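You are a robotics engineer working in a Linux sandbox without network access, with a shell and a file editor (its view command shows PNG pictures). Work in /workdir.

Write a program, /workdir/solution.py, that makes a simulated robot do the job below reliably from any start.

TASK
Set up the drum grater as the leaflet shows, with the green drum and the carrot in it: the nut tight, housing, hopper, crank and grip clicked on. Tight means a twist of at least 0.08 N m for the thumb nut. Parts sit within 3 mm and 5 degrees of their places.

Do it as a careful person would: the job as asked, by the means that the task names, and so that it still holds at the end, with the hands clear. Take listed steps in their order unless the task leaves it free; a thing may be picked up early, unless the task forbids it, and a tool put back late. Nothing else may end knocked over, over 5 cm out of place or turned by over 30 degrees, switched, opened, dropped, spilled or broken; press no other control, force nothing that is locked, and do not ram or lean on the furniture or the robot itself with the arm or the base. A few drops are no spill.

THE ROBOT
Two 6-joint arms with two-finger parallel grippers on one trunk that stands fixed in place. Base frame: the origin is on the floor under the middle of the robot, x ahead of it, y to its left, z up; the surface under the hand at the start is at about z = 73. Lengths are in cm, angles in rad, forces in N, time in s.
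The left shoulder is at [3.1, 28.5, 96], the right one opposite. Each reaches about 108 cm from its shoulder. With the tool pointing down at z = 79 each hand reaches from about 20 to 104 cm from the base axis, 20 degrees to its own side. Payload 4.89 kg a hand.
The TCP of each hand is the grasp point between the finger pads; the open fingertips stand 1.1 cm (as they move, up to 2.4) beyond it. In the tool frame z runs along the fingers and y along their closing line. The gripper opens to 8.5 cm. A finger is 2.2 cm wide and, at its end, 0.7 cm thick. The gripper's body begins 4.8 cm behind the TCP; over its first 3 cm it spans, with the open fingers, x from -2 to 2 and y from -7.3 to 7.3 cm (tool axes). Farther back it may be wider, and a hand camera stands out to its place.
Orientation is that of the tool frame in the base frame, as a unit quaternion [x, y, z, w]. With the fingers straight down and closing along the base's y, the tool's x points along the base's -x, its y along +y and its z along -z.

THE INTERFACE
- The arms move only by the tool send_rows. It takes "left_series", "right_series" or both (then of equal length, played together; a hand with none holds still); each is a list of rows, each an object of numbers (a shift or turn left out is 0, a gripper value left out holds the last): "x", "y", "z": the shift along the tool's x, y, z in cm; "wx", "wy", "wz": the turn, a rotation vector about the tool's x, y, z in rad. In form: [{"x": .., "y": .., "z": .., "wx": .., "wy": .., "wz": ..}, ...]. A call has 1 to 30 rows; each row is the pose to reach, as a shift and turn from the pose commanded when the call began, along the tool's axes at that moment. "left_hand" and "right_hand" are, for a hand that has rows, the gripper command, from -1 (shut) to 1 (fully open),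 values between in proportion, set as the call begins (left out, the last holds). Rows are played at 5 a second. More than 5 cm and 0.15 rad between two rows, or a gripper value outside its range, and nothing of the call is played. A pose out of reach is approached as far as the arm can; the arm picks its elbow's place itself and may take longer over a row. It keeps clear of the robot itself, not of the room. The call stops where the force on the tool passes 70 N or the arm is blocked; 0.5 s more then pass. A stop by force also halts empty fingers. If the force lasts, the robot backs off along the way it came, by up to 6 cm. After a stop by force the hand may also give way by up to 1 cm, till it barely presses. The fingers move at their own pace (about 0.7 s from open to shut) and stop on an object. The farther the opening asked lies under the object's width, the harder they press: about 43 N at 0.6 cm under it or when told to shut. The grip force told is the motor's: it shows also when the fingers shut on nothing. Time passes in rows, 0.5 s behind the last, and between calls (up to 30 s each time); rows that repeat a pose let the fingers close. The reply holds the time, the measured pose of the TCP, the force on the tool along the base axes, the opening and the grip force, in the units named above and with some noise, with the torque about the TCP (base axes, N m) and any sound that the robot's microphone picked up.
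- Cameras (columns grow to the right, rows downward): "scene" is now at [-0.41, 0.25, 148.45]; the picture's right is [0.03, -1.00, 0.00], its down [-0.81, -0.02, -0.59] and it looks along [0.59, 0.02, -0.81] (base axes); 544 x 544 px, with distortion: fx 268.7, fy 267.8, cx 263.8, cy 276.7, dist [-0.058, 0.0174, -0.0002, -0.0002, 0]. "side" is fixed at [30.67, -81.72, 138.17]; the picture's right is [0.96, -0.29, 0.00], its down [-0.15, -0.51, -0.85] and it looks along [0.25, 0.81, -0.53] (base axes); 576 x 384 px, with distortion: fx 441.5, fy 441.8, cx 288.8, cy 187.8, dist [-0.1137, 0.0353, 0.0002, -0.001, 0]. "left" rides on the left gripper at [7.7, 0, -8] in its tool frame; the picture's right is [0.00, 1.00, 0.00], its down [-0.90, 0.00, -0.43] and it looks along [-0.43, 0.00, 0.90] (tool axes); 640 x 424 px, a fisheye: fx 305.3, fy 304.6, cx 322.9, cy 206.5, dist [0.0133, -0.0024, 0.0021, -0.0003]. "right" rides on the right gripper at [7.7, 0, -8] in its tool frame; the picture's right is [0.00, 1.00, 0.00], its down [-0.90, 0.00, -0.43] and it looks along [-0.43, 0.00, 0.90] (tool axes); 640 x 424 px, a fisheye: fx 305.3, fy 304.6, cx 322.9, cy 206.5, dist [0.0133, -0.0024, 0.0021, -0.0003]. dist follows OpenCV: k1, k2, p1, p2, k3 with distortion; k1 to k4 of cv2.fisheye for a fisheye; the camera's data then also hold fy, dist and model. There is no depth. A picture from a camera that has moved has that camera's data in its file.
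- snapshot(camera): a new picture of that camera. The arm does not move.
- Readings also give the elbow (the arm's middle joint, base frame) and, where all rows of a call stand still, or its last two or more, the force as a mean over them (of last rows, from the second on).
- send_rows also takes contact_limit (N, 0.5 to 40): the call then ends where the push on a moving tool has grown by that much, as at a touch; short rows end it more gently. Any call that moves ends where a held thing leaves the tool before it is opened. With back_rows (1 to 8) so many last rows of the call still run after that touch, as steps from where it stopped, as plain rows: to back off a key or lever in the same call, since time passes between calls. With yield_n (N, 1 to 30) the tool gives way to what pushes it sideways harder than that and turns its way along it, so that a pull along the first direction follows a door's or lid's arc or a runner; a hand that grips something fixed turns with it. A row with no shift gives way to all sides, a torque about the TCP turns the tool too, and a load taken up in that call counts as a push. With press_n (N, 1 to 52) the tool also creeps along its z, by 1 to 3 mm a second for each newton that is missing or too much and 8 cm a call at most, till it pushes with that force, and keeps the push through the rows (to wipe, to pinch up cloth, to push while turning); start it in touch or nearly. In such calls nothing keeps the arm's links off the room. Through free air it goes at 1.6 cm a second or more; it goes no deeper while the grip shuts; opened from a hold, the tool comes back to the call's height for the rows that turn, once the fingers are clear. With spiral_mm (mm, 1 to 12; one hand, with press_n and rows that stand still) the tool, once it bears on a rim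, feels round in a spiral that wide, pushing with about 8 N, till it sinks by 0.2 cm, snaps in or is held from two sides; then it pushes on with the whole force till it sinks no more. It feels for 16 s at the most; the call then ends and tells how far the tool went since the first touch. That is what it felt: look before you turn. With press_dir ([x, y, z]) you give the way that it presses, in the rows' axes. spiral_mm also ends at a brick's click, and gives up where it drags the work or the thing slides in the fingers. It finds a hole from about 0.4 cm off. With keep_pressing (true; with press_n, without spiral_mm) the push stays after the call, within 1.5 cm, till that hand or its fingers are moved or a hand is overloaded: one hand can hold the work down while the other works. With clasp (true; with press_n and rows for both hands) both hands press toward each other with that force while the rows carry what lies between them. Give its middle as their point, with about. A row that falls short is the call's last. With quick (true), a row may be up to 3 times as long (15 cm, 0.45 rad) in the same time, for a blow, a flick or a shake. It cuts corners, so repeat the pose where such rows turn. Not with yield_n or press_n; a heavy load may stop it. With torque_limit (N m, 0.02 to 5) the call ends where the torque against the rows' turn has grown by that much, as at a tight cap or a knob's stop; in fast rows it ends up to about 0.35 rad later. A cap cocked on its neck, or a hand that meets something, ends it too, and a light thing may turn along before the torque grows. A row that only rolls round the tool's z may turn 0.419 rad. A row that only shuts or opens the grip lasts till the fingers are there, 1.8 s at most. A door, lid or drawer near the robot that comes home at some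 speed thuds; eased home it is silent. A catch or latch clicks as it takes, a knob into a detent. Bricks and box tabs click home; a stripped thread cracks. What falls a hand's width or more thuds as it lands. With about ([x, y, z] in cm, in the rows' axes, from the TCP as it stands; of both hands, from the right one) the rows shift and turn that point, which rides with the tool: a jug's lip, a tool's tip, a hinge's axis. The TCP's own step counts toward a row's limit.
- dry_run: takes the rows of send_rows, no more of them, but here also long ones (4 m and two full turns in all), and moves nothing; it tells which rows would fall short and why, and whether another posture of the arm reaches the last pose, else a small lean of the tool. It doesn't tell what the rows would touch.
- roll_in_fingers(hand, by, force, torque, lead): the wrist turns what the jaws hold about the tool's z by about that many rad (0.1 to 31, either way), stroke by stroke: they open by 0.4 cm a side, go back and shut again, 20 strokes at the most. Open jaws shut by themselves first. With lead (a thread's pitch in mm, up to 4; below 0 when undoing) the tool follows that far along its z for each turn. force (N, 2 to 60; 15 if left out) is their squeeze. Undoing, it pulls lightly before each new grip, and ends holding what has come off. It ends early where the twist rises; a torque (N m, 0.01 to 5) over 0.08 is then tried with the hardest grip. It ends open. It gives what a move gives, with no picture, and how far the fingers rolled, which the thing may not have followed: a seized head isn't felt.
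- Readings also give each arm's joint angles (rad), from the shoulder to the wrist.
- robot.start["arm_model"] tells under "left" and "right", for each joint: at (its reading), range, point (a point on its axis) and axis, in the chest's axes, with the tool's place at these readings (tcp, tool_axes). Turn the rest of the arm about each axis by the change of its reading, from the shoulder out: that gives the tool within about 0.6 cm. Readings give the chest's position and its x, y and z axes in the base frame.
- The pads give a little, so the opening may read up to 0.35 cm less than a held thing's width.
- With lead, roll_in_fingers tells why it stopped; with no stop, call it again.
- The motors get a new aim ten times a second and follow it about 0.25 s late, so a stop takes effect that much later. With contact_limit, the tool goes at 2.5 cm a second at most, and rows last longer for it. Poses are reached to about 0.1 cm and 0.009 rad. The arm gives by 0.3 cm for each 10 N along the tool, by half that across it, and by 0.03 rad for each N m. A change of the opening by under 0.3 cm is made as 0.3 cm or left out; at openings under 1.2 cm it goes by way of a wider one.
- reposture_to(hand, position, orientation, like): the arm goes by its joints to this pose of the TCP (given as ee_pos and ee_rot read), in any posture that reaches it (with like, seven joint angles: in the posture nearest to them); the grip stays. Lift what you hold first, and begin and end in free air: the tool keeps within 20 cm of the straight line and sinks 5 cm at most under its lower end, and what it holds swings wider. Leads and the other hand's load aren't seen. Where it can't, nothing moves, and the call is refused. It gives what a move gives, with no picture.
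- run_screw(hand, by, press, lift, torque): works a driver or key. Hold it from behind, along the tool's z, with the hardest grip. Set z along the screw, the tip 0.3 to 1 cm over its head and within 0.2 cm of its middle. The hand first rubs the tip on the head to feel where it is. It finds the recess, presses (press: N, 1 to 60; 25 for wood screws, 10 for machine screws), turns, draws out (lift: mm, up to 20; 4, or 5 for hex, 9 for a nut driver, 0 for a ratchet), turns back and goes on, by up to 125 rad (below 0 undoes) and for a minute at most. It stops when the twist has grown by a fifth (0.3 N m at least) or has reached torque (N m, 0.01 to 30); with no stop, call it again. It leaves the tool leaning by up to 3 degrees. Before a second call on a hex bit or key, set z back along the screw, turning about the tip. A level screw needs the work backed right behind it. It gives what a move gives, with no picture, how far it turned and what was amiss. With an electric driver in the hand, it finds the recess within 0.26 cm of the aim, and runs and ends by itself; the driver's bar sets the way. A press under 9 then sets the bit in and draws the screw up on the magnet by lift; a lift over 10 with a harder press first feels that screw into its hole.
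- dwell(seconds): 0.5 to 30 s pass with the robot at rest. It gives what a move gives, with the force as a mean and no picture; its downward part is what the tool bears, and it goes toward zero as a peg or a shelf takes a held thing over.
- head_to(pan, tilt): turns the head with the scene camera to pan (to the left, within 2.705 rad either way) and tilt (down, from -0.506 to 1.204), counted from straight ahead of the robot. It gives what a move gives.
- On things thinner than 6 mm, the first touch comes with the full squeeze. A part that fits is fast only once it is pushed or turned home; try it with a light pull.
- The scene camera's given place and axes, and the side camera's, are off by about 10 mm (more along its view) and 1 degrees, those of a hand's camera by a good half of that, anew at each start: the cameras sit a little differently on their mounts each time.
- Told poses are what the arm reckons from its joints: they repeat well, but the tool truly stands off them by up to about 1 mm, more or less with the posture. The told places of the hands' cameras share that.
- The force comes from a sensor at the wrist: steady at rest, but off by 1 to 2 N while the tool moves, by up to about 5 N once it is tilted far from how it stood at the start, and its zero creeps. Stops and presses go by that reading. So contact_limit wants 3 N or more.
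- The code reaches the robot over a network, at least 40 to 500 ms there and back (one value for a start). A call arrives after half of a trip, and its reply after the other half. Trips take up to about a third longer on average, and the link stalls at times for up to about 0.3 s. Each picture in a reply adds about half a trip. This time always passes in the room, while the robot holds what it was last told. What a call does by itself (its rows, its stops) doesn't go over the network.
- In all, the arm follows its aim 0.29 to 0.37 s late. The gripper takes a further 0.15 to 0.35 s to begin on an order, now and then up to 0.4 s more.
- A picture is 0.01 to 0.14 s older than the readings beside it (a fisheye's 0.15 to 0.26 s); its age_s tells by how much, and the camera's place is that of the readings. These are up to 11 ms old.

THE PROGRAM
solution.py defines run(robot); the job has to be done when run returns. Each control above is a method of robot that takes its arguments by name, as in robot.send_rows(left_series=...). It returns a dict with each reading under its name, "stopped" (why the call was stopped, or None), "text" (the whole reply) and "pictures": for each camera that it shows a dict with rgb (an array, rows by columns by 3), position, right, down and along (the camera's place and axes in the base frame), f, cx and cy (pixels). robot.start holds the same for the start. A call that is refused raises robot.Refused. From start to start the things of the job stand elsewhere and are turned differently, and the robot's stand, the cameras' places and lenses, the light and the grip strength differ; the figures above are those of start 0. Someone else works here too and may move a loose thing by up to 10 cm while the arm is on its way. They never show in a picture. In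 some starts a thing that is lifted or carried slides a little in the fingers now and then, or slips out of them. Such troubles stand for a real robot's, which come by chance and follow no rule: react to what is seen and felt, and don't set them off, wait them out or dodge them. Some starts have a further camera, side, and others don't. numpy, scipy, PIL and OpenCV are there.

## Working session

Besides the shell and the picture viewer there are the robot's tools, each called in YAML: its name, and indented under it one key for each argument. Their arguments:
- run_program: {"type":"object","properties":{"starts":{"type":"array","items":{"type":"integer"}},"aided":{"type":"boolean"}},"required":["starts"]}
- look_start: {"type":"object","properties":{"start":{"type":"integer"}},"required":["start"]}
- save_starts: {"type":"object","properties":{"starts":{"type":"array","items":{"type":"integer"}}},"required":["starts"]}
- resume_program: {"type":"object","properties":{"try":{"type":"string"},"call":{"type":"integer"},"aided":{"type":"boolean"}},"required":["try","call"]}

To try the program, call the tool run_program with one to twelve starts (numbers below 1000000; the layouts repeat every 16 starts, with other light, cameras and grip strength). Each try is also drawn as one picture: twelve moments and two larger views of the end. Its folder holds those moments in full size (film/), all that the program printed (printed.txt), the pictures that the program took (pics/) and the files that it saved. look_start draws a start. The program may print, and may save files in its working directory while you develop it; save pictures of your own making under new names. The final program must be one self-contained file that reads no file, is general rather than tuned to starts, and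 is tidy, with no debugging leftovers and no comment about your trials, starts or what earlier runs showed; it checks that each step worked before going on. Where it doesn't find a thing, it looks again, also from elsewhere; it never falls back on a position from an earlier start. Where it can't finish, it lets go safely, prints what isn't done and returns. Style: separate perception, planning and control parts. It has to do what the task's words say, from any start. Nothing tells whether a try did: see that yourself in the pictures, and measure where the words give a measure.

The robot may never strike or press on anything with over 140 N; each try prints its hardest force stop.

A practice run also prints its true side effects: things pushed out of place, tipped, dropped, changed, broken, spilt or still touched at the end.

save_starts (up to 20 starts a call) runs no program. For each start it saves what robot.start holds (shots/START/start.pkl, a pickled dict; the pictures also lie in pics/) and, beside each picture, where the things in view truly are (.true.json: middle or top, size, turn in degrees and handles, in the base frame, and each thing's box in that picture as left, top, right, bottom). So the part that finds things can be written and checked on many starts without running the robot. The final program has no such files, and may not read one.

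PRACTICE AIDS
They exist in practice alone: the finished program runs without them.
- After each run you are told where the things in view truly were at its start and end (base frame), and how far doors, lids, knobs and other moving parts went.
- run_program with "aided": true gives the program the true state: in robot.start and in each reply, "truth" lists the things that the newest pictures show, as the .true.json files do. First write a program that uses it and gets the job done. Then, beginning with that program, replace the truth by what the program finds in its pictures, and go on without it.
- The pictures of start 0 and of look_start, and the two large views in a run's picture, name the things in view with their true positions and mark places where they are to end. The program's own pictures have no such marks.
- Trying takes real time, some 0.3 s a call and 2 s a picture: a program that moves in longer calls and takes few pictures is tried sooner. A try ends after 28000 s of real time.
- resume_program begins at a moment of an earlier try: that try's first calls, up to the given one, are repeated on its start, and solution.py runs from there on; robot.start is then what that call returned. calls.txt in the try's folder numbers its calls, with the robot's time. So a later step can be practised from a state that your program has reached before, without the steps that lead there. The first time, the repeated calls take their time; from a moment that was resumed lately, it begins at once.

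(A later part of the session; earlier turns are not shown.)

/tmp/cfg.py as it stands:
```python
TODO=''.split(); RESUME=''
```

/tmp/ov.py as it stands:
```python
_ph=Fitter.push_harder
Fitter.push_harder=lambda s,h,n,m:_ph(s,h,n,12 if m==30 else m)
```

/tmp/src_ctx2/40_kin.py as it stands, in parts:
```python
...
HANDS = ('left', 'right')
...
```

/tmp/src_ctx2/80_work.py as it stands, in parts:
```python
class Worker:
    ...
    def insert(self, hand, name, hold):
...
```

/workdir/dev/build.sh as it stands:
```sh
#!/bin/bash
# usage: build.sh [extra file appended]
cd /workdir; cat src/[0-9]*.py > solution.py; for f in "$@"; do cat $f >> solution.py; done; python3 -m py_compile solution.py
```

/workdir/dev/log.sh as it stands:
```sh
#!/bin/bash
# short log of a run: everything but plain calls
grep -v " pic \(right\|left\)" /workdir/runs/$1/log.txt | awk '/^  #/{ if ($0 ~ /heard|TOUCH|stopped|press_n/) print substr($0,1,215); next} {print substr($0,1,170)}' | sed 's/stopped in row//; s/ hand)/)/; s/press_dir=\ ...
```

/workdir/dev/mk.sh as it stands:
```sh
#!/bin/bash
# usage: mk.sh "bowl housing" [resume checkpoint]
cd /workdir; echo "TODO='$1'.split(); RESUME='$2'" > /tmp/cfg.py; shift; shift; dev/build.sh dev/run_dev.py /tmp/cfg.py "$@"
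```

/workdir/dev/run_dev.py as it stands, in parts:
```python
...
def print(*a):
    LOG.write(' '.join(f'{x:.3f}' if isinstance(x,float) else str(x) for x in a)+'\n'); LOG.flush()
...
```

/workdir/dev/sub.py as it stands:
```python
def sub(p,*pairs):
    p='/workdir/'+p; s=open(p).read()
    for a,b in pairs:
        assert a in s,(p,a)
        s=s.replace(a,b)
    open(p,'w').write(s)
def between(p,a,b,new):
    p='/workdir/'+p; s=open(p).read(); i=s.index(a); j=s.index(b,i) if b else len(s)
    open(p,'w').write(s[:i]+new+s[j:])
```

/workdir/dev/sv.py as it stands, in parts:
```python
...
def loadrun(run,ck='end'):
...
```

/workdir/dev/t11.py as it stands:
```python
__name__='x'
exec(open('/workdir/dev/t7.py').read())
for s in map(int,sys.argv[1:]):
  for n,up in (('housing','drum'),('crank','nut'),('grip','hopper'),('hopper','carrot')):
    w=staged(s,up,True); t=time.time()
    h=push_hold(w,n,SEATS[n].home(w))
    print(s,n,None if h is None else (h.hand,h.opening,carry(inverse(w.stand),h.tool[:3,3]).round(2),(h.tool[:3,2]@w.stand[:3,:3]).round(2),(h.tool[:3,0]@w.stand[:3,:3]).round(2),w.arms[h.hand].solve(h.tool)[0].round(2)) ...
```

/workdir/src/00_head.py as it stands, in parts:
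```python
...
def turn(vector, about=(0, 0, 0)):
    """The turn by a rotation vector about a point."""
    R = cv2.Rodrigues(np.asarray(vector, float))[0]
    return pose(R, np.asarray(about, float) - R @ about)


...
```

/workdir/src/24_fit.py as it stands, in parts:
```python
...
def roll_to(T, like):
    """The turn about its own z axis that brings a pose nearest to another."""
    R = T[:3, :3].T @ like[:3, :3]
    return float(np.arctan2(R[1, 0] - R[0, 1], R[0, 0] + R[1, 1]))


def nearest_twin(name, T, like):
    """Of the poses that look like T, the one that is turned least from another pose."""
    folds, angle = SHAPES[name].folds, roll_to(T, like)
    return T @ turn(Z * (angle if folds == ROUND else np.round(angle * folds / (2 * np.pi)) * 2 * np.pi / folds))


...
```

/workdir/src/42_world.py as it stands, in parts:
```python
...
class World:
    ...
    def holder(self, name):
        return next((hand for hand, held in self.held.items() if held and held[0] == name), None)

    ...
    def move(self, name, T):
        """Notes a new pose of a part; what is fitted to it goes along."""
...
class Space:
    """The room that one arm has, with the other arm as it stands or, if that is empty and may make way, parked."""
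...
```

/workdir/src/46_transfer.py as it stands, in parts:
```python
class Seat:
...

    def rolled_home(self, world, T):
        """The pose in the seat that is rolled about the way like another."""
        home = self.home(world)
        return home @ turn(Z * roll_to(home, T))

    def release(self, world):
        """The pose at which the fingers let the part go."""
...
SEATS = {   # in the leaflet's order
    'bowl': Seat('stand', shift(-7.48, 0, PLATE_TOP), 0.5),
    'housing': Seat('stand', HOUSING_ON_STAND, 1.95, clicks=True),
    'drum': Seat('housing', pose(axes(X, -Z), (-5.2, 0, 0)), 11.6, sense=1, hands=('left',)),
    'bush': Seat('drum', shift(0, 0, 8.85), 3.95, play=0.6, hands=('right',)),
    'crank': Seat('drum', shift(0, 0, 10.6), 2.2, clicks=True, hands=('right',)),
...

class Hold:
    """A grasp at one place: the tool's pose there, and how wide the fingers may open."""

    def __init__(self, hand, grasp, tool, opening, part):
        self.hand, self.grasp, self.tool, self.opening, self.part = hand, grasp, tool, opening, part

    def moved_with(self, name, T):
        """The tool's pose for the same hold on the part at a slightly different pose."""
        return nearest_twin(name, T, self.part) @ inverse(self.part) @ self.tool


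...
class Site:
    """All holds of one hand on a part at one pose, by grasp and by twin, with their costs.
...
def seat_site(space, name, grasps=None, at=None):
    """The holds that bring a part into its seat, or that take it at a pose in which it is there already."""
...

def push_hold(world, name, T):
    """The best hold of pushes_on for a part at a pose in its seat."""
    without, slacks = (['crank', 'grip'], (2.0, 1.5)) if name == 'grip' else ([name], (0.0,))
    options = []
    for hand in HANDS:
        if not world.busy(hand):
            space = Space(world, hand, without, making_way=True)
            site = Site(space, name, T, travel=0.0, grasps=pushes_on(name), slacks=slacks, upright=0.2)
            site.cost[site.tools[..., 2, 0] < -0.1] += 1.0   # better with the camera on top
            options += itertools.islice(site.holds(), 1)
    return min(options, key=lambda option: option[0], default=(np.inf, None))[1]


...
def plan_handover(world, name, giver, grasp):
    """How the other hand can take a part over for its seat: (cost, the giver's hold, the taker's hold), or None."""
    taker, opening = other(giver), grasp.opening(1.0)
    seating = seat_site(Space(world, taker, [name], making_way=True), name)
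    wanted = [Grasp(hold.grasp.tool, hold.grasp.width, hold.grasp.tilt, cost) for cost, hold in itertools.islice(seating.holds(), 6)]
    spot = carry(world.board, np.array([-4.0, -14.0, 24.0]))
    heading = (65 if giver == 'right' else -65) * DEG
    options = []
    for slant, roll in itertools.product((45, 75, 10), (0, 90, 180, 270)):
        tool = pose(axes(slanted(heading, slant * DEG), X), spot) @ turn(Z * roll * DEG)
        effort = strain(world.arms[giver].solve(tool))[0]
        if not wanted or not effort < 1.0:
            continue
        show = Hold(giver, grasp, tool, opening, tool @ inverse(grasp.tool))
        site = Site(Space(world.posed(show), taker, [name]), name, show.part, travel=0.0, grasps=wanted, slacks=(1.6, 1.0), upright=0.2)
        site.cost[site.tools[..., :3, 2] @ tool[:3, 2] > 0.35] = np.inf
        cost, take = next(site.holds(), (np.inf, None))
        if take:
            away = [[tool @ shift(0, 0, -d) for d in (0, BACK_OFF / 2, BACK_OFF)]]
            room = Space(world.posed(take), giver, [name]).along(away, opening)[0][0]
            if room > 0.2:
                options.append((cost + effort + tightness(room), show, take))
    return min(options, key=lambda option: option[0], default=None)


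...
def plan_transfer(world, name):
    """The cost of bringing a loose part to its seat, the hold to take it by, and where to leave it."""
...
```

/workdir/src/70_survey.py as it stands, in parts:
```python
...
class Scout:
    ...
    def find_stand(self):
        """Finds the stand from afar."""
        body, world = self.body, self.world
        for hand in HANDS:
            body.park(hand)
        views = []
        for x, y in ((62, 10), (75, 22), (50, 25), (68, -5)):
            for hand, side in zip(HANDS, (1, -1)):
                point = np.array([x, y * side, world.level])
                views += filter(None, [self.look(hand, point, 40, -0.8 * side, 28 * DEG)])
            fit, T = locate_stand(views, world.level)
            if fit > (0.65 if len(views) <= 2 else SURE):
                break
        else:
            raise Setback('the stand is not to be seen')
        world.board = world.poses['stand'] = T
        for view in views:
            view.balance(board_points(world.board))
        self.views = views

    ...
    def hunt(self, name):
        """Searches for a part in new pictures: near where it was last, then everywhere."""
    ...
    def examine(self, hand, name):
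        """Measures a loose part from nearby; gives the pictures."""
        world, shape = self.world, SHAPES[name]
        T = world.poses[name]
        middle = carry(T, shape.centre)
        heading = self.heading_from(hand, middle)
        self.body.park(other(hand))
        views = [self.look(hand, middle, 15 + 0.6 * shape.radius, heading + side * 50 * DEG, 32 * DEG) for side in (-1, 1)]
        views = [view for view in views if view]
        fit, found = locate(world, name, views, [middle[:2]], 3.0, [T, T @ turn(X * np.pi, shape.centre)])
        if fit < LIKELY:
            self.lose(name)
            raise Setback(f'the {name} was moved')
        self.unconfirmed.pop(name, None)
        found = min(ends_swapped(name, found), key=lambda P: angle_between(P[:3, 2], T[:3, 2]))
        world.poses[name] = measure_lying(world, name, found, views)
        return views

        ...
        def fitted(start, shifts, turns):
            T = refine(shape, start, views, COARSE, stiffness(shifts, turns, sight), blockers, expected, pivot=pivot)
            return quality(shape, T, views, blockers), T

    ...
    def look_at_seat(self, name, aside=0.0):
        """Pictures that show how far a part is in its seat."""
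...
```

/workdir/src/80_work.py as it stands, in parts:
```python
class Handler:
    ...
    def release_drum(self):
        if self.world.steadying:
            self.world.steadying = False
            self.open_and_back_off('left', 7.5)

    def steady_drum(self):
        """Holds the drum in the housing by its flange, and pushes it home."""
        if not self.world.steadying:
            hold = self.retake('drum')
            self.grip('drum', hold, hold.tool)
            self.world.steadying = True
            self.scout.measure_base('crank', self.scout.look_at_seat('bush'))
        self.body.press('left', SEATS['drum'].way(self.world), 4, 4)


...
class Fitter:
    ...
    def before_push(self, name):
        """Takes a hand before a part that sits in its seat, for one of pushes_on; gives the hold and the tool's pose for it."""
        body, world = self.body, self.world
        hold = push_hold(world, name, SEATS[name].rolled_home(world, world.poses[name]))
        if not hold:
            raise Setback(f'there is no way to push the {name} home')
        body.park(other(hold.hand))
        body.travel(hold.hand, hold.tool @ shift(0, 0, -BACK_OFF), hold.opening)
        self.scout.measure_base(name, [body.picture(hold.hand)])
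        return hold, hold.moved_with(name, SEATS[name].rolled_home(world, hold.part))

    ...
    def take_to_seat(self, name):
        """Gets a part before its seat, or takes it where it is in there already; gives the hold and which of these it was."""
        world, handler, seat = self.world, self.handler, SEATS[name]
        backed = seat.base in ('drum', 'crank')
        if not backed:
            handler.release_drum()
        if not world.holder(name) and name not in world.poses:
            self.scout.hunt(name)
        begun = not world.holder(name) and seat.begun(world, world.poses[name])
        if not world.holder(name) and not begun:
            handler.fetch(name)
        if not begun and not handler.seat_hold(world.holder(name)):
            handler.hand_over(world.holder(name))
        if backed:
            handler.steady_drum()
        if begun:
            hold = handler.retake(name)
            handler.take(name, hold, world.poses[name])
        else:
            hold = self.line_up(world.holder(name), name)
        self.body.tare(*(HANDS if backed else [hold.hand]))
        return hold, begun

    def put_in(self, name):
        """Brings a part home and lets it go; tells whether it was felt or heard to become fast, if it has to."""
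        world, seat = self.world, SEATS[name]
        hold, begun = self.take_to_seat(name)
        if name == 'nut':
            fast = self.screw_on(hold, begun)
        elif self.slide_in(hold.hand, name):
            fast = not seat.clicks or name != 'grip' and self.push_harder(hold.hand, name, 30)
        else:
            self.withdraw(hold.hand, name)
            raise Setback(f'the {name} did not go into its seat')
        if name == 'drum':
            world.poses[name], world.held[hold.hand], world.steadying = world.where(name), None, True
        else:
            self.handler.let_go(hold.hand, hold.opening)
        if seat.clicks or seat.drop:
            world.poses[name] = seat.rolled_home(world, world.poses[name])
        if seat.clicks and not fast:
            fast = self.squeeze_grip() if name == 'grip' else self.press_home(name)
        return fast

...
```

```bash
cd /workdir; for s in 22 37; do echo START $s; dev/log.sh 016_start$s | grep -v "fitted housing" | cut -c1-190 | sed -n '/== housing/,$p' | grep -v "^ \(examine\|confirm\)" | head -70; done
```

```text
START 22
== housing after call 61 real 136 cpu 30
 held housing im14 q 0.61 moved [-0.05 0.05 -0.09] [0.2 0.1 0.1] at [ -2.46 -10.7 6.85]
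 picked housing right tilt 105 w 3.960 open 6.160
housing: the housing cannot reach its seat as it is held
housing: the housing cannot reach its seat as it is held
 held housing im15 q 0.56 moved [-0.02 0.01 0.01] [-0.1 -0. -0.1] at [-24.94 3.97 7.01]
 #80 t187 r16 cl=4 F [ 0. 0.4 -1.6] M [-0.05 0.03 0.01] gap 4.000 P [-18.54 3.96 3.27] 14 (right): TOUCH 
 stand stand im16 q 0.66 moved [ 0.05 -0.02 -0.06] [0. 0. 0.1] at [ 0.02 -0.01 -0.04]
 held housing im20 q 0.67 moved [-0.01 0.06 0.03] [ 0. -0.3 -0.3] at [-24.85 4.08 7.03]
 picked housing left tilt 120 w 3.960 open 6.160
 held housing im21 q 0.47 moved [-0.02 -0.01 -0.03] [-0.4 0.1 -0. ] at [ -9.24 -14.49 21.44]
 held housing im23 q 0.56 moved [ 0.04 -0. -0.03] [-0. -0.1 0.1] at [ -9.22 -14.5 21.24]
 HANDED OVER by left
 held housing im25 q 0.77 moved [-0.38 -0. -0.65] [-0.2 5.1 0.1] at [-0.99 0.06 18.5 ]
 stand stand im26 q 0.67 moved [-0.01 0.02 0.02] [ 0. -0. -0.] at [ 0.02 0.01 -0.02]
 held housing im27 q 0.73 moved [-0.02 -0.03 0.01] [ 0.1 0.1 -0. ] at [-0.5 -0.05 16.17]
 stand stand im28 q 0.39 moved [-0. -0. 0.02] [-0. -0. -0.] at [ 0.01 0. -0. ]
 #118 t274 r22 cl=5 F [ 0. -0.2 -1.2] M [ 0.01 -0.1 0.08] gap 4.000 P [-0.13 0.03 20.34] 21 (right): TOUCH 
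 advanced housing short 0.243
 slid in housing True short 0.243
 #119 t276 r4 press_n=18 F [ 0.3 -2.7 16.8] M [-0.24 -0.19 0.05] gap 4.000 P [-0.13 0.05 20.32] 
 #120 t278 r4 press_n=1.5 F [-0.1 -0.7 -1.6] M [ 0.01 -0.11 0.06] gap 4.000 P [-0.13 0.05 20.34] 
 CLICK housing False grip force 0.100 43.100
 stand stand im29 q 0.92 moved [-0.03 -0.03 0.02] [-0. 0. -0.1] at [-0.01 -0.04 0.02]
 #128 t292 r18 cl=3.5 F [ 0.2 -0.2 0.8] M [0.04 0.03 0. ] gap 2.920 P [-0.04 -0.03 23.06] 9 (right): TOUCH 
 #129 t294 r4 press_n=18 F [ 0.9 -2.2 17.3] M [-0.18 -0.02 -0.02] gap 3.000 P [-0.06 -0.02 23.01] 
 #130 t296 r4 press_n=22.5 F [ 1.3 -4.5 21.6] M [-0.15 0.11 -0.01] gap 3.000 P [-0.01 -0.06 22.91] {'heard': 'snap'}
 #131 t298 r4 press_n=1.5 F [ 0.8 -1. 2.3] M [0.1 0.13 0.01] gap 2.920 P [-0.01 -0.07 22.95] 
 CLICK housing True snap grip force 0.200 0.200
 PRESSED HOME housing True
 stand stand im30 q 0.67 moved [ 0.04 0.03 -0. ] [ 0. -0. 0.1] at [ 0.03 -0. 0.02]
 seated housing im31 q 0.71 moved [-0.01 -0.01 0. ] [-0.3 -0.2 0.1] at [-0.48 -0.02 12.2 ]
 SEATED housing True [-0.02 0.03 0.31]
== drum after call 136 real 316 cpu 38
 held drum im36 q 0.70 moved [0.02 0.02 0.05] [-0. -0.3 0. ] at [-38. -6.45 8. ]
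 picked drum left tilt 0 w 5.760 open 7.960
 held drum im37 q 0.75 moved [-0.02 -0. -0.04] [ 0. 0.2 -0. ] at [-22.3 -0.05 12.13]
 stand stand im38 q 0.00 moved [0. 0.02 0. ] [ 0. -0. 0.] at [0.03 0.02 0.02]
 held drum im39 q 0.67 moved [ 0.07 -0.02 -0.05] [ 0.1 0.4 -0.2] at [-19.26 -0.1 12.15]
 stand stand im41 q 0.55 moved [-0.01 -0.01 -0.05] [ 0. -0. 0.] at [ 0.02 0.01 -0.02]
 advanced drum short 0.177
 slid in drum True short 0.177
 stand stand im42 q 0.65 moved [ 0.01 -0. 0.03] [ 0. -0. 0.] at [0.03 0.01 0.01]
 seated drum im43 q 0.40 moved [ 0. -0.04 0.03] [ 0.3 -0.3 0.3] at [-5.84 -0.1 12.15]
 SEATED drum True [0.19 0.1 0.31]
== bush after call 163 real 382 cpu 42
bush: there is no way to take the bush
bush: there is no way to take the bush
 stand stand im49 q 0.67 moved [-0.04 -0.01 0. ] [-0. -0. 0.] at [-0.01 0. 0.01]
bush: there is no way to take the bush
bush: there is no way to take the bush
 stand stand im53 q 0.66 moved [ 0.03 -0.03 0.03] [-0. -0. 0.1] at [ 0.02 -0.02 0.05]
bush: there is no way to take the bush
bush: there is no way to take the bush
 stand stand im57 q 0.67 moved [-0.01 0.01 -0.02] [-0. -0. -0.] at [ 0.01 -0.02 0.03]
bush: there is no way to take the bush
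bush: there is no way to take the bush
 stand stand im61 q 0.67 moved [-0. 0.01 0. ] [-0. -0. -0.1] at [ 0.01 -0.02 0.03]
bush: there is no way to take the bush
bush: there is no way to take the bush
Stopped: the bush could not be fitted.
Not done: bush, crank, nut, grip, hopper, carrot, pusher.
== end after call 223 real 562 cpu 106
START 37
== housing after call 62 real 137 cpu 29
 held housing im14 q 0.73 moved [0.04 0.03 0.01] [-0.1 -0.1 -0.3] at [ 6.81 12.63 7.02]
 picked housing right tilt 30 w 3.660 open 5.860
housing: the housing cannot reach its seat as it is held
housing: the housing cannot reach its seat as it is held
 held housing im15 q 0.65 moved [-0.05 -0.01 -0.02] [-0. 0.1 0. ] at [-12.88 -16.92 6.91]
 #81 t189 r16 cl=4 F [-3. 1.9 -0.2] M [-0.35 -0.07 -0.39] gap 3.680 P [-17.04 -20.38 4.51] 12 (right): TOUCH 
 stand stand im16 q 0.77 moved [ 0.05 -0.02 -0.01] [-0. 0. 0.1] at [-0.02 -0.03 0.02]
 held housing im20 q 0.67 moved [-0.07 -0. -0. ] [ 0.5 -0.5 -0.3] at [-12.95 -16.9 7.01]
 picked housing right tilt 120 w 3.960 open 6.160
 held housing im21 q 0.62 moved [-0.07 -0. 0.03] [ 0.1 -0.1 -0.1] at [ -0.78 -18.02 21.42]
 held housing im23 q 0.60 moved [-0.06 0.02 -0.03] [ 0.1 -0.1 0.2] at [ -0.86 -18.08 21.38]
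 HANDED OVER by right
 held housing im25 q 0.68 moved [-0.08 0.09 -0.05] [ 0.4 0.3 -0.1] at [-0.52 0.04 19.08]
 stand stand im26 q 0.71 moved [-0.11 0.02 0. ] [-0. 0. 0.] at [-0.13 -0.01 0.02]
 held housing im27 q 0.67 moved [-0.02 0.01 -0.02] [-0. 0.1 0. ] at [-0.7 0.02 16.17]
 stand stand im28 q 0.24 moved [-0.04 0. 0.01] [ 0. -0. -0.] at [-0.17 -0.01 0.03]
 #120 t276 l22 cl=5 F [-0.4 -0.6 -1.5] M [ 0.09 -0.04 0.1 ] gap 4.000 P [-1.14 -0.03 19.7 ] 21 (left): TOUCH 
 advanced housing short 0.168
 slid in housing True short 0.168
 #121 t278 l4 press_n=18 F [-1.8 -1.3 15.2] M [-0.01 0.15 0.1 ] gap 4.000 P [-1.13 -0.03 19.63] 
 #122 t280 l4 press_n=1.5 F [-0.1 -0.5 1.2] M [ 0.05 -0.01 0.09] gap 4.000 P [-1.1 -0.02 19.67] 
 CLICK housing False grip force 44.100 0.000
 stand stand im29 q 0.92 moved [ 0.14 -0.04 0.01] [-0. -0. -0.] at [-0.03 -0.04 0.04]
 #130 t294 l18 cl=3.5 F [-0.1 -0.3 1. ] M [ 0.01 -0.04 0.02] gap 2.910 P [ 0.04 -0.08 23.03] 9 (left): TOUCH 
 #131 t296 l4 press_n=18 F [-1.5 -1.1 17.6] M [-0.04 0.1 0.02] gap 3.010 P [ 0.09 -0.1 22.98] 
 #132 t297 l4 press_n=22.5 F [-2.2 -2.5 21.3] M [-0.18 0.11 0.02] gap 3.040 P [ 0.04 -0.08 22.85] {'heard': 'snap'}
 #133 t299 l4 press_n=1.5 F [-0.1 0.4 3.4] M [ 0.02 -0.02 0.02] gap 2.910 P [ 0.05 -0.04 22.9 ] 
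 CLICK housing True snap grip force 0.000 0.000
 PRESSED HOME housing True
 stand stand im30 q 0.64 moved [0.03 0.08 0.02] [-0. -0. -0.] at [0. 0.04 0.05]
 seated housing im31 q 0.73 moved [0.17 0.03 0.02] [ 0. -0. -0.] at [-0.48 0.02 12.25]
 SEATED housing True [-0.01 0.02 0.04]
== drum after call 139 real 315 cpu 37
 held drum im36 q 0.67 moved [ 0.01 0.05 -0. ] [-0.1 0.2 0.1] at [-37.98 -6.49 8.01]
 picked drum left tilt 0 w 5.760 open 7.960
 held drum im37 q 0.77 moved [ 0.02 -0.03 0.01] [ 0. 0. -0.] at [-22.28 0.22 12.23]
 stand stand im38 q 0.00 moved [-0. -0.06 0. ] [-0. -0. -0.] at [ 0. -0.02 0.06]
 held drum im39 q 0.71 moved [-0.02 0.04 0.03] [-0.1 -0.1 0.1] at [-19.32 0.16 12.25]
 stand stand im41 q 0.62 moved [-0.03 0.09 -0.03] [ 0. -0. 0.] at [-0.03 0.07 0.02]
 advanced drum short 0.163
 slid in drum True short 0.163
 stand stand im42 q 0.65 moved [ 0.02 -0.06 0.04] [ 0. -0. -0.1] at [-0.02 0.01 0.06]
 seated drum im43 q 0.46 moved [ 0.05 -0.03 0.09] [ 0.3 0.1 -0.5] at [-5.83 0.13 12.3 ]
 SEATED drum True [0.14 0.11 0.38]
== bush after call 166 real 381 cpu 40
bush: there is no way to take the bush
bush: there is no way to take the bush
 stand stand im49 q 0.76 moved [-0.01 -0.02 -0.03] [-0. 0. 0.2] at [-0.02 0. 0.04]
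bush: there is no way to take the bush
bush: there is no way to take the bush
 stand stand im53 q 0.76 moved [ 0.02 0. -0.01] [-0. 0. 0.] at [-0.01 0. 0.03]
bush: there is no way to take the bush
bush: there is no way to take the bush
 stand stand im57 q 0.75 moved [-0. -0.01 -0.01] [-0. 0. -0.] at [-0.01 -0. 0.02]
bush: there is no way to take the bush
bush: there is no way to take the bush
 stand stand im61 q 0.76 moved [-0.01 0.01 -0. ] [-0. 0. 0.] at [-0.02 0. 0.02]
bush: there is no way to take the bush
bush: there is no way to take the bush
Stopped: the bush could not be fitted.
Not done: bush, crank, nut, grip, hopper, carrot, pusher.
== end after call 239 real 593 cpu 113
```

```bash
cd /workdir; cat > /tmp/e3.py <<'E'
import sys,re; sys.path.insert(0,'/workdir/dev')
from sub import *
sub('src/46_transfer.py',("""    def rolled_home(self, world, T):
        \"\"\"The pose in the seat that is rolled about the way like another.\"\"\"
        home = self.home(world)
        return home @ turn(Z * roll_to(home, T))

""",""),
 ("""class Hold:
""","""def seated_pose(world, name):
    \"\"\"The pose of a part exactly in its seat, turned there as it is now as far as the seat allows.\"\"\"
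    home, T = SEATS[name].home(world), world.poses[name]
    return home @ turn(Z * roll_to(home, T)) if name in ('drum', 'crank') else nearest_twin(name, home, T)


def true_up(world):
    \"\"\"Takes the fitted parts to lie exactly in their seats, so that plans do not hang on errors of measurement.\"\"\"
    for name in world.fitted[1:]:
        world.move(name, seated_pose(world, name))


class Hold:
"""),
 ("""    seating = seat_site(Space(world, taker, [name], making_way=True), name)
""","""    afterwards = copy.copy(world)
    afterwards.held = {hand: None for hand in HANDS}
    seating = seat_site(Space(afterwards, taker, [name], making_way=True), name)
"""),
 ("def push_hold(world, name, T):\n    \"\"\"The best hold of pushes_on for a part at a pose in its seat.","def push_hold(world, name):\n    \"\"\"The best of pushes_on for a part in its seat, as a hold."),
 ("site = Site(space, name, T, travel=0.0, grasps=pushes_on","site = Site(space, name, seated_pose(world, name), travel=0.0, grasps=pushes_on"))
sub('src/70_survey.py',("""        T = world.poses[name]
        expected = SEATS[name].home(world) if name == 'housing' else SEATS[name].rolled_home(world, T)
""","""        T, expected = world.poses[name], seated_pose(world, name)
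"""))
sub('src/80_work.py',("push_hold(world, name, SEATS[name].rolled_home(world, world.poses[name]))","push_hold(world, name)"),
 ("SEATS[name].rolled_home(world, hold.part))","seated_pose(world, name))"),
 ("seat.rolled_home(world, world.poses[name])","seated_pose(world, name)"),
 ("""        body, world = self.body, self.world
        hold = push_hold""","""        body, world = self.body, self.world
        true_up(world)
        hold = push_hold"""),
 ("""        backed = seat.base in ('drum', 'crank')
        if not backed:
            handler.release_drum()
        if not world.holder(name) and name not in world.poses:
            self.scout.hunt(name)
""","""        backed = seat.base in ('drum', 'crank')
        if not backed:
            handler.release_drum()
        if not world.holder(name) and name not in world.poses:
            self.scout.hunt(name)
        true_up(world)
"""),
 ("""self.scout.look_at_seat('bush'))
""","""self.scout.look_at_seat('bush'))
            true_up(self.world)
"""))
sub('dev/t11.py',("push_hold(w,n,SEATS[n].home(w))","push_hold(w,n)"))
E
python3 /tmp/e3.py; dev/build.sh; grep -n rolled_home src/*; export OPENBLAS_NUM_THREADS=1; python3 dev/t11.py 1
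python3 - <<'E'
exec(open('/workdir/dev/sv.py').read())
for r in ('016_start22','016_start37'):
    w,V=loadrun(r,'bush'); true_up(w)
    p=plan_transfer(w,'bush'); print(p[0],p[2])
E
```

```text
1 housing ('right', np.float64(2.93), array([ 0. ,  0. , 23.2]), array([-0.,  0., -1.]), array([1., 0., 0.]), array([ 0.46,  0.39,  1.53,  1.92,  1.57, -1.11])) 0.0
1 crank ('right', np.float64(1.25), array([ 9.24, -0.21, 11.99]), array([-0.97, -0.18, -0.18]), array([-0.26,  0.68,  0.68]), array([-0.11,  0.62,  1.88,  1.49,  0.35,  1.33])) 0.1
1 grip ('right', np.float64(6.3), array([7.1 , 1.12, 6.45]), array([-0.  , -0.87, -0.5 ]), array([ 0.  , -0.5 ,  0.87]), array([0.26, 1.07, 0.9 , 0.93, 1.35, 0.13])) 0.2
1 hopper ('left', np.float64(4.8), array([-0.48,  0.  , 25.33]), array([-0.,  0., -1.]), array([-1., -0., -0.]), array([ 0.51,  0.43,  1.42,  1.85,  1.57, -1.06])) 0.0
1.2565621807484766 seat
2.7292986092286577 seat
```

```bash
cd /workdir; dev/mk.sh "" "" /tmp/ov.py
```

```text
(no output)
```

run_program:
  starts: [38,53]

```text
start 38: the program ran to its end; ended at 851 s after 413 calls; force stops 0; side effects: gr hopper is still touched; picture: runs/017_start38/film.png
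truly, at the start (base frame, cm): catch bowl middle [84.0, -14.3, 76.2], turned -106.0 degrees; green grating drum middle [64.9, 19.6, 78.2], turned 101.0 degrees; white bush middle [67.0, -46.3, 75.0], turned -167.0 degrees; carrot piece middle [88.9, -4.8, 74.4], turned -89.0 degrees; wooden pusher middle [84.6, 3.0, 78.4], turned 6.0 degrees; grater housing middle [59.4, -10.4, 77.0], turned -66.0 degrees; grater crank middle [66.9, -38.1, 76.4], turned -90.0 degrees; thumb nut middle [51.7, -2.6, 75.1], turned -101.0 degrees; black crank grip middle [59.8, -36.7, 75.3], turned -79.0 degrees; grater hopper middle [70.8, -22.7, 76.0], turned 125.0 degrees; grater stand middle [71.4, -7.5, 78.6], turned -90.0 degrees; yellow grating drum middle [55.4, 19.6, 78.2], turned 162.0 degrees; grey parts board middle [66.9, -7.0, 74.9], turned -90.0 degrees; grater leaflet middle [103.4, 13.0, 86.3], turned -91.0 degrees
truly, at the end (base frame, cm): catch bowl middle [71.3, -4.6, 77.8], turned -119.0 degrees; green grating drum middle [71.9, -11.5, 87.4], turned -131.0 degrees; white bush middle [71.9, -14.8, 88.2], turned 158.0 degrees; carrot piece middle [88.9, -4.8, 74.4], turned -89.0 degrees; wooden pusher middle [84.6, 3.0, 78.4], turned 6.0 degrees; grater housing middle [72.0, -10.3, 88.6], turned -89.0 degrees; grater crank middle [71.3, -17.7, 85.9], turned -130.0 degrees; thumb nut middle [72.0, -17.7, 89.0], turned 163.0 degrees; black crank grip middle [70.6, -19.7, 83.0], turned 57.0 degrees; grater hopper middle [70.8, -22.8, 80.1], turned 125.0 degrees; grater stand middle [71.4, -7.5, 78.6], turned -90.0 degrees; grey parts board middle [66.9, -7.0, 74.9], turned -90.0 degrees; yellow grating drum middle [55.4, 19.6, 78.2], turned 170.0 degrees
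real 1164 cpu 70

start 53: the program ran to its end; ended at 1708 s after 787 calls; force stops 0; side effects: none; picture: runs/017_start53/film.png
truly, at the start (base frame, cm): catch bowl middle [58.3, 2.3, 76.2], turned -72.0 degrees; green grating drum middle [49.7, 20.9, 78.2], turned 163.0 degrees; white bush middle [87.8, -23.9, 75.0], turned -22.0 degrees; carrot piece middle [48.6, 32.4, 76.0], turned -82.0 degrees; wooden pusher middle [57.7, 22.2, 78.4], turned 170.0 degrees; grater housing middle [91.8, 7.4, 76.8], turned 91.0 degrees; grater crank middle [91.9, -18.5, 76.4], turned -45.0 degrees; thumb nut middle [82.6, -15.2, 75.1], turned 166.0 degrees; black crank grip middle [87.2, -4.4, 75.3], turned -104.0 degrees; grater hopper middle [97.0, -14.4, 76.0], turned 144.0 degrees; yellow grating drum middle [43.0, 14.2, 78.2], turned -145.0 degrees; grater stand middle [73.5, 6.3, 78.6], turned -45.0 degrees; grey parts board middle [69.9, 3.5, 74.9], turned -45.0 degrees; grater leaflet middle [79.1, 43.3, 86.3], turned -49.0 degrees
truly, at the end (base frame, cm): catch bowl middle [71.5, 8.2, 77.8], turned 163.0 degrees; green grating drum middle [77.2, 2.5, 86.3], turned 136.0 degrees; white bush middle [79.5, 0.2, 86.3], turned -136.0 degrees; carrot piece middle [48.7, 32.4, 76.0], turned -82.0 degrees; wooden pusher middle [57.7, 22.2, 78.4], turned 170.0 degrees; grater housing middle [76.5, 3.2, 88.0], turned -46.0 degrees; grater crank middle [81.1, -1.5, 83.2], turned 104.0 degrees; thumb nut middle [81.7, -2.0, 86.3], turned 45.0 degrees; black crank grip middle [82.1, -2.4, 79.8], turned 34.0 degrees; grater hopper middle [97.0, -14.4, 76.0], turned 144.0 degrees; yellow grating drum middle [43.0, 14.1, 78.2], turned -141.0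 degrees; grater leaflet middle [79.1, 43.3, 86.3], turned -49.0 degrees
real 2324 cpu 115
```

```bash
cd /workdir; for s in 38; do echo START $s; dev/log.sh 017_start$s | grep -v "fitted housing\|stand stand" | cut -c1-200 | sed -n '/== crank/,$p' | grep -v "^ \(examine\|confirm\)" | head -150; done
```

```text
START 38
== crank after call 215 real 424 cpu 44
 held crank im59 q 0.53 moved [0.03 0.03 0.04] [-0. -0.4 0.2] at [23.01 -4.5 4.86]
 picked crank right tilt 0 w 1.960 open 4.160
 #227 t452 l4 press_n=4 F [-3.2 0.5 0.3] M [-0.15 -0.03 0.15] gap 5.680 P [-5.72 -0.27 13.08] LF [-3.2 0.5 0.3] [-0.15 -0.03 0.15] LP [-5.72 -0.27 13.08] 
 held crank im60 q 0.47 moved [ 0.23 -0.02 -0.09] [-0.2 0.2 0.4] at [12.39 0.01 12.15]
 fitted drum im61 q 0.32 moved [ 0. -0.03 -0.01] [ 0.9 0. -0.2] at [-5.69 -0.01 12.18]
 held crank im62 q 0.53 moved [-0.01 0.02 0.01] [0.2 0. 0. ] at [ 9.08 -0.07 12.2 ]
 fitted drum im63 q 0.28 moved [-0. -0.01 -0. ] [ 0.1 -0.1 -0.1] at [-5.7 -0.01 12.16]
 #235 t468 r22 cl=5 F [ 1.2 3.1 -3.3] M [0. 0.36 0.27] gap 1.960 P [ 7.51 -0.03 12.27] LF [-0.7 0.6 0.4] [-0.21 0. 0.05] LP [-5.71 -0.29 13.08] 21 (right): TOUCH 
 advanced crank short 0.239
 slid in crank True short 0.239
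 #236 t469 r4 press_n=4.5 clasp=True F [ 4.1 5. -3.5] M [0.02 0.31 0.21] gap 1.960 P [ 7.47 -0.06 12.28] LF [-3.9 -0.6 0.9] [-0.21 -0.06 0.04] LP [-5.71 -0.31 13.09] 
 #237 t470 r4 press_n=9.0 clasp=True F [ 7.9 4.9 -3.7] M [0.01 0.32 0.22] gap 1.960 P [ 7.46 -0.01 12.26] LF [-9.6 -2.3 1.3] [-0.18 0.01 0.09] LP [-5.7 -0.26 13.1 ] 
 #238 t472 r4 press_n=13.5 clasp=True F [11.3 4.9 -4.8] M [0.01 0.22 0.25] gap 1.960 P [ 7.43 -0.01 12.29] LF [-15. -3. 1.9] [-0.21 0.01 0.16] LP [-5.7 -0.26 13.1 ] 
 #239 t474 r4 press_n=6.5 clasp=True F [ 6.3 4. -3.8] M [0.04 0.28 0.21] gap 1.960 P [ 7.43 -0.02 12.25] LF [-5.8 -0.1 0.4] [-0.21 0.05 0.17] LP [-5.7 -0.27 13.09] 
 #240 t475 r4 press_n=1.5 clasp=True F [ 2. 3.2 -3. ] M [0.01 0.37 0.34] gap 1.960 P [ 7.47 -0.02 12.24] LF [-1. 0.6 0.1] [-0.16 0.01 0.12] LP [-5.72 -0.28 13.07] 
 CLICK crank False grip force 35.200 36.500
 fitted drum im64 q 0.00 moved [0. 0. 0.] [0. 0. 0.] at [-5.68 -0.01 12.17]
 #248 t488 l15 cl=3.5 F [-1.6 0.4 -0.1] M [-0.11 -0.07 0.01] gap 5.010 P [-6.84 -0.26 13.11] LF [-1.6 0.4 -0.1] [-0.11 -0.07 0.01] LP [-6.84 -0.26 13.11] 12 (left): TOUCH 
 #252 t497 r18 cl=3.5 F [ 1.6 3. -3.2] M [-0.14 0.4 0.35] gap 1.290 P [ 8.73 0.03 11.83] LF [-1.5 0.2 0.2] [-0.09 -0.05 0.01] LP [-6.93 -0.24 13.03] 14 (right): TOUCH 
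 #253 t498 r4 press_n=4.5 clasp=True F [ 5.9 2.4 -4. ] M [-0.14 0.42 0.34] gap 1.290 P [ 8.66 0.02 11.91] LF [-6. 1.3 0.3] [-0.13 -0.17 0.1 ] LP [-6.92 -0.22 13.05] 
 #254 t500 r4 press_n=9.0 clasp=True F [ 9. 2.6 -3.9] M [-0.15 0.43 0.3 ] gap 1.290 P [ 8.66 -0. 11.91] LF [-9. 0.6 1.2] [-0.04 -0.21 0.11] LP [-6.88 -0.2 13.03] 
 #255 t501 r4 press_n=13.5 clasp=True F [11.7 2. -4.6] M [-0.13 0.45 0.3 ] gap 1.320 P [ 8.65 0.03 11.91] LF [-11.7 -0.1 2.1] [-0.08 -0.16 0.13] LP [-6.87 -0.17 13.07] 
 #256 t503 r4 press_n=18.0 clasp=True F [17.1 1.9 -5.5] M [-0.15 0.39 0.33] gap 1.320 P [ 8.66 0.04 11.93] LF [-17.6 -2.5 2.9] [-0.02 -0.19 0.15] LP [-6.84 -0.13 13.07] 
 #257 t505 r4 press_n=22.5 clasp=True F [21.1 3.7 -2.8] M [-0.14 0.4 0.31] gap 0.920 P [ 8.65 0.03 11.97] LF [-22.2 -3.9 3.9] [-0.04 -0.16 -0.02] LP [-6.84 -0.12 13.07] 
 #258 t507 r4 press_n=27.0 clasp=True F [27. 3.5 -3.2] M [-0.17 0.45 0.35] gap 0.870 P [ 8.65 0.05 11.98] LF [-26.8 -0. 3.4] [-0.16 -0.11 0.05] LP [-6.74 -0.03 12.98] {'heard': 'snap, pop'}
 #259 t510 r4 press_n=31.5 clasp=True F [32.9 3.3 -2.3] M [-0.15 0.36 0.42] gap 1.010 P [ 8.65 0.11 11.99] LF [-33.4 -0.6 4.5] [-0.1 -0.04 0.01] LP [-6.73 -0.03 12.97] 
 #260 t511 r4 press_n=36.0 clasp=True F [35.4 3.4 -2.2] M [-0.17 0.36 0.35] gap 1.010 P [ 8.63 0.09 12.04] LF [-38.1 -2.7 5.6] [-0.16 -0.11 -0.12] LP [-6.76 0. 12.97] 
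 #261 t513 r4 press_n=29.0 clasp=True F [29.9 3. -1.8] M [-0.15 0.33 0.41] gap 1.010 P [ 8.63 0.11 12. ] LF [-28.2 -0.3 2.4] [-0.1 -0.06 -0. ] LP [-6.76 -0.02 12.97] 
 #262 t514 r4 press_n=22.0 clasp=True F [21.9 2.9 -2.1] M [-0.15 0.37 0.41] gap 0.950 P [ 8.63 0.08 11.97] LF [-20.1 0. 2. ] [-0.12 -0.07 0.02] LP [-6.77 -0.05 12.95] 
 #263 t516 r4 press_n=15.0 clasp=True F [15.8 3.1 -2.3] M [-0.15 0.32 0.44] gap 0.920 P [ 8.61 0.06 11.96] LF [-15. 0.3 1.5] [-0.08 -0.1 0.08] LP [-6.8 -0.11 12.94] 
 #264 t517 r4 press_n=8.0 clasp=True F [ 8. 3.6 -2.4] M [-0.15 0.34 0.38] gap 0.870 P [ 8.61 -0.01 11.95] LF [-7.7 0.6 0.5] [-0.06 -0.07 0.07] LP [-6.85 -0.18 12.98] 
 #265 t520 r4 press_n=1.5 clasp=True F [ 1.5 2.8 -2.5] M [-0.14 0.3 0.41] gap 1.200 P [ 8.68 -0.02 11.88] LF [-1.8 0. 0.2] [-0.06 -0.06 0.04] LP [-6.88 -0.21 13.01] 
 CLICK crank False snap, pop grip force 0.100 0.100
 PRESSED HOME crank False
 fitted drum im65 q 0.20 moved [ 0.01 -0. -0.05] [ 0.4 0. -0.3] at [-5.66 0.03 12.11]
 seated crank im66 q 0.64 moved [ 0.06 0.02 -0.06] [-0. -0.4 0.4] at [ 4.94 -0.05 12.1 ]
 SEATED crank True [0. 0.04 0.68]
 fitted drum im68 q 0.20 moved [-0. 0. -0.] [ 0.5 -0. 0. ] at [-5.67 0.04 12.11]
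 seated crank im69 q 0.64 moved [-0. -0. 0.] [-0. 0. -0.] at [ 4.94 -0.05 12.1 ]
 #279 t548 r18 cl=3.5 F [-0.7 0.3 0.2] M [-0.03 -0.1 0. ] gap 2.910 P [-0.05 -0.02 22.94] 9 (right): TOUCH 
 #280 t550 r4 press_n=18 F [ 0.2 -1.9 17.3] M [-0.24 -0.13 -0. ] gap 2.970 P [-0.05 -0.03 22.91] 
 #281 t551 r4 press_n=22.5 F [ 0.7 -2.5 21.6] M [-0.27 -0.15 0.03] gap 3.000 P [-0.05 -0.05 22.9 ] {'heard': 'snap'}
 #282 t553 r4 press_n=1.5 F [-0.4 -0. 2.1] M [-0.04 -0.05 0.01] gap 2.880 P [-0.08 -0. 22.96] 
 CLICK housing True snap grip force 0.000 0.100
 PRESSED HOME housing True
== nut after call 283 real 610 cpu 49
 held nut im74 q 0.84 moved [-0. -0.05 0. ] [-0.1 -0. -0. ] at [ -9.4 -19.68 4.02]
 picked nut right tilt 0 w 2.840 open 5.040
 fitted drum im75 q 0.08 moved [0. 0. 0.] [0. 0. 0.] at [-5.72 0.01 12.21]
 #303 t591 l4 press_n=4 F [-5. 1.3 -0.1] M [-0.15 0.03 -0.1 ] gap 5.710 P [-5.89 0.12 12.81] LF [-5. 1.3 -0.1] [-0.15 0.03 -0.1 ] LP [-5.89 0.12 12.81] 
 held nut im76 q 0.66 moved [ 0.27 -0.13 -0.04] [-0. 0.3 2.1] at [12.4 -0.21 12.21]
 fitted drum im77 q 0.25 moved [ 0. 0.01 -0.03] [-0.4 0.2 -0.1] at [-5.64 0.04 12.23]
 held nut im78 q 0.65 moved [-0.02 -0.03 -0.02] [-0. -0. 0.] at [ 9.12 0.01 12.12]
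 fitted drum im79 q 0.00 moved [0. 0. 0.] [0. 0. 0.] at [-5.62 0.03 12.22]
 #310 t603 r8 cl=5 F [ 1.6 2.6 -3.4] M [0.01 0.33 0.45] gap 2.770 P [ 9.66 0.1 12.17] LF [-0.1 1. -0.3] [-0.1 0.07 -0.03] LP [-5.88 0.13 12.82] 8 (right): TOUCH 
 advanced nut short 0.894
 #312 t611 r29 press_n=5 F [ 5.2 4.1 -2.2] M [0.03 0.32 0.46] gap 2.770 P [ 9.47 -0.02 12.21] LF [-4.1 0.3 0.4] [-0.11 -0.04 -0.16] LP [-5.95 0.13 12.82] 
 #313 t612 r4 press_n=1 F [ 2. 5.9 -2.3] M [0.03 0.37 0.35] gap 2.770 P [ 9.52 -0.03 12.21] LF [-2.4 0.8 0.3] [-0.13 -0.08 -0.15] LP [-5.9 0.13 12.83] 
 #314 t614 r10 cl=4 F [ 0.6 2.8 -4.2] M [0.01 0.38 0.38] gap 2.770 P [ 9.59 -0. 12.2 ] LF [ 0.4 0.9 -0.8] [-0.1 0.04 -0.03] LP [-5.85 0.13 12.81] 4 (right): TOUCH 
 #315 t615 r4 press_n=1 F [ 0.7 3.4 -4.4] M [-0. 0.36 0.33] gap 2.770 P [ 9.58 -0.04 12.25] LF [-0.5 0.2 -0.4] [-0.09 -0.02 -0.05] LP [-5.84 0.1 12.83] 
 #342 t697 r11 torque_limit=0.2 F [ 1. 3.6 -2.1] M [-0.12 0.39 0.3 ] gap 2.770 P [ 8.92 -0.05 12.3 ] LF [-0.3 0.6 -0.1] [ 0.02 -0.01 -0.02] LP [-5.86 0.11 12.83] 11 (right): the torque gr
 SCREWED True short 0.134
 fitted drum im80 q 0.00 moved [0. 0. 0.] [0. 0. 0.] at [-5.66 0.02 12.21]
 seated nut im81 q 0.77 moved [-0.13 -0.15 -0.04] [-0. -0.5 -0.2] at [ 6.19 -0.09 12.15]
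 SEATED nut True [0.05 0.1 0.63]
== grip after call 351 real 947 cpu 53
 held grip im86 q 0.66 moved [-0. -0.03 -0.02] [ 0. -0.2 0. ] at [ 26.37 -11.22 5.04]
 picked grip right tilt 60 w 2.140 open 4.340
 #363 t740 l4 press_n=4 F [-5.3 -0.1 -1.2] M [0.01 0. 0.11] gap 5.630 P [-5.81 0.12 12.82] LF [-5.3 -0.1 -1.2] [0.01 0. 0.11] LP [-5.81 0.12 12.82] 
 held grip im87 q 0.42 moved [-0.01 -0.06 0.03] [-0. -0.1 -0.1] at [12.76 0.01 5.9 ]
 fitted drum im88 q 0.00 moved [0. 0. 0.] [0. 0. 0.] at [-5.67 -0. 12.23]
 fitted crank im88 q 0.50 moved [ 0.01 -0.19 -0. ] [-3.6 -0. 0. ] at [ 4.93 0.01 12.24]
 held grip im89 q 0.60 moved [ 0.07 -0.03 0.02] [0. 0.4 1. ] at [ 9.88 -0.4 5.92]
 fitted drum im90 q 0.00 moved [0. 0. 0.] [0. 0. 0.] at [-5.72 -0. 12.24]
 fitted crank im90 q 0.55 moved [ 0. -0.16 0.02] [-2.5 -0. 0. ] at [ 4.89 -0.01 12.25]
 #371 t754 r22 cl=5 F [ 0.3 2.4 -1.8] M [-0.28 0.14 0.12] gap 2.270 P [10.31 -0.56 7.68] LF [-0.5 0. -1.1] [-0.05 -0.02 -0.01] LP [-5.81 0.11 12.83] 6 (right): TOUCH 
 advanced grip short 1.770
 #372 t756 r4 press_n=6 F [ 0.4 2.3 -2. ] M [-0.26 0.17 0.12] gap 2.270 P [ 9.78 -0.54 7.68] LF [-0.4 0.7 -0.8] [-0.06 -0.01 0.02] LP [-5.82 0.12 12.82] 
 #373 t759 r14 cl=5 F [ 1.6 2.6 -2. ] M [-0.28 0.13 0.12] gap 2.270 P [ 8.69 -0.57 7.63] LF [-0.3 0.2 0.1] [-0.05 0.03 0.01] LP [-5.9 0.13 12.88] 12 (right): TOUCH 
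 advanced grip short 0.154
 slid in grip True short 0.154
 fitted drum im91 q 0.00 moved [0. 0. 0.] [0. 0. 0.] at [-5.59 0.01 12.23]
 fitted crank im91 q 0.57 moved [-0.08 0. -0.02] [ 0.4 0.1 -0. ] at [ 4.94 -0.04 12.23]
 #384 t791 l2 left_hand=-1.0 F [-0.3 0.2 1. ] M [-0.2 -0. 0.06] gap 4.310 P [ 7.13 -1.72 6.46] {'heard': 'snap'}
 SQUEEZED True snap
 fitted drum im92 q 0.00 moved [0. 0. 0.] [0. 0. 0.] at [-5.65 -0.01 12.23]
 fitted crank im92 q 0.67 moved [ 0.14 0. -0.01] [ 0.1 -0.3 0. ] at [ 5. -0.07 12.21]
 seated grip im93 q 0.79 moved [ 0.1 0.01 -0.08] [-0. 0.3 0.4] at [ 5.75 -0.65 5.81]
 SEATED grip True [-0.03 0.03 0.76]
== hopper after call 393 real 1098 cpu 57
 #403 t832 r4 F [ -1. 2.1 -11.5] M [-0.3 -0.37 0.09] gap 5.770 P {'heard': 'pop'}
 held hopper im98 q 0.58 moved [ 0.03 -0.04 0.01] [ 0.3 -0.3 -0. ] at [10.7 -0.64 3.83]
 picked hopper right tilt 30 w 5.800 open 8.000
hopper: no free path
hopper: no free path
hopper: no free path
hopper: no free path
hopper: no free path
hopper: no free path
hopper: no free path
hopper: no free path
hopper: no free path
hopper: no free path
Stopped: the hopper could not be fitted.
while clearing away: no free path
Not done: hopper, carrot, pusher.
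== end after call 413 real 1162 cpu 68
```

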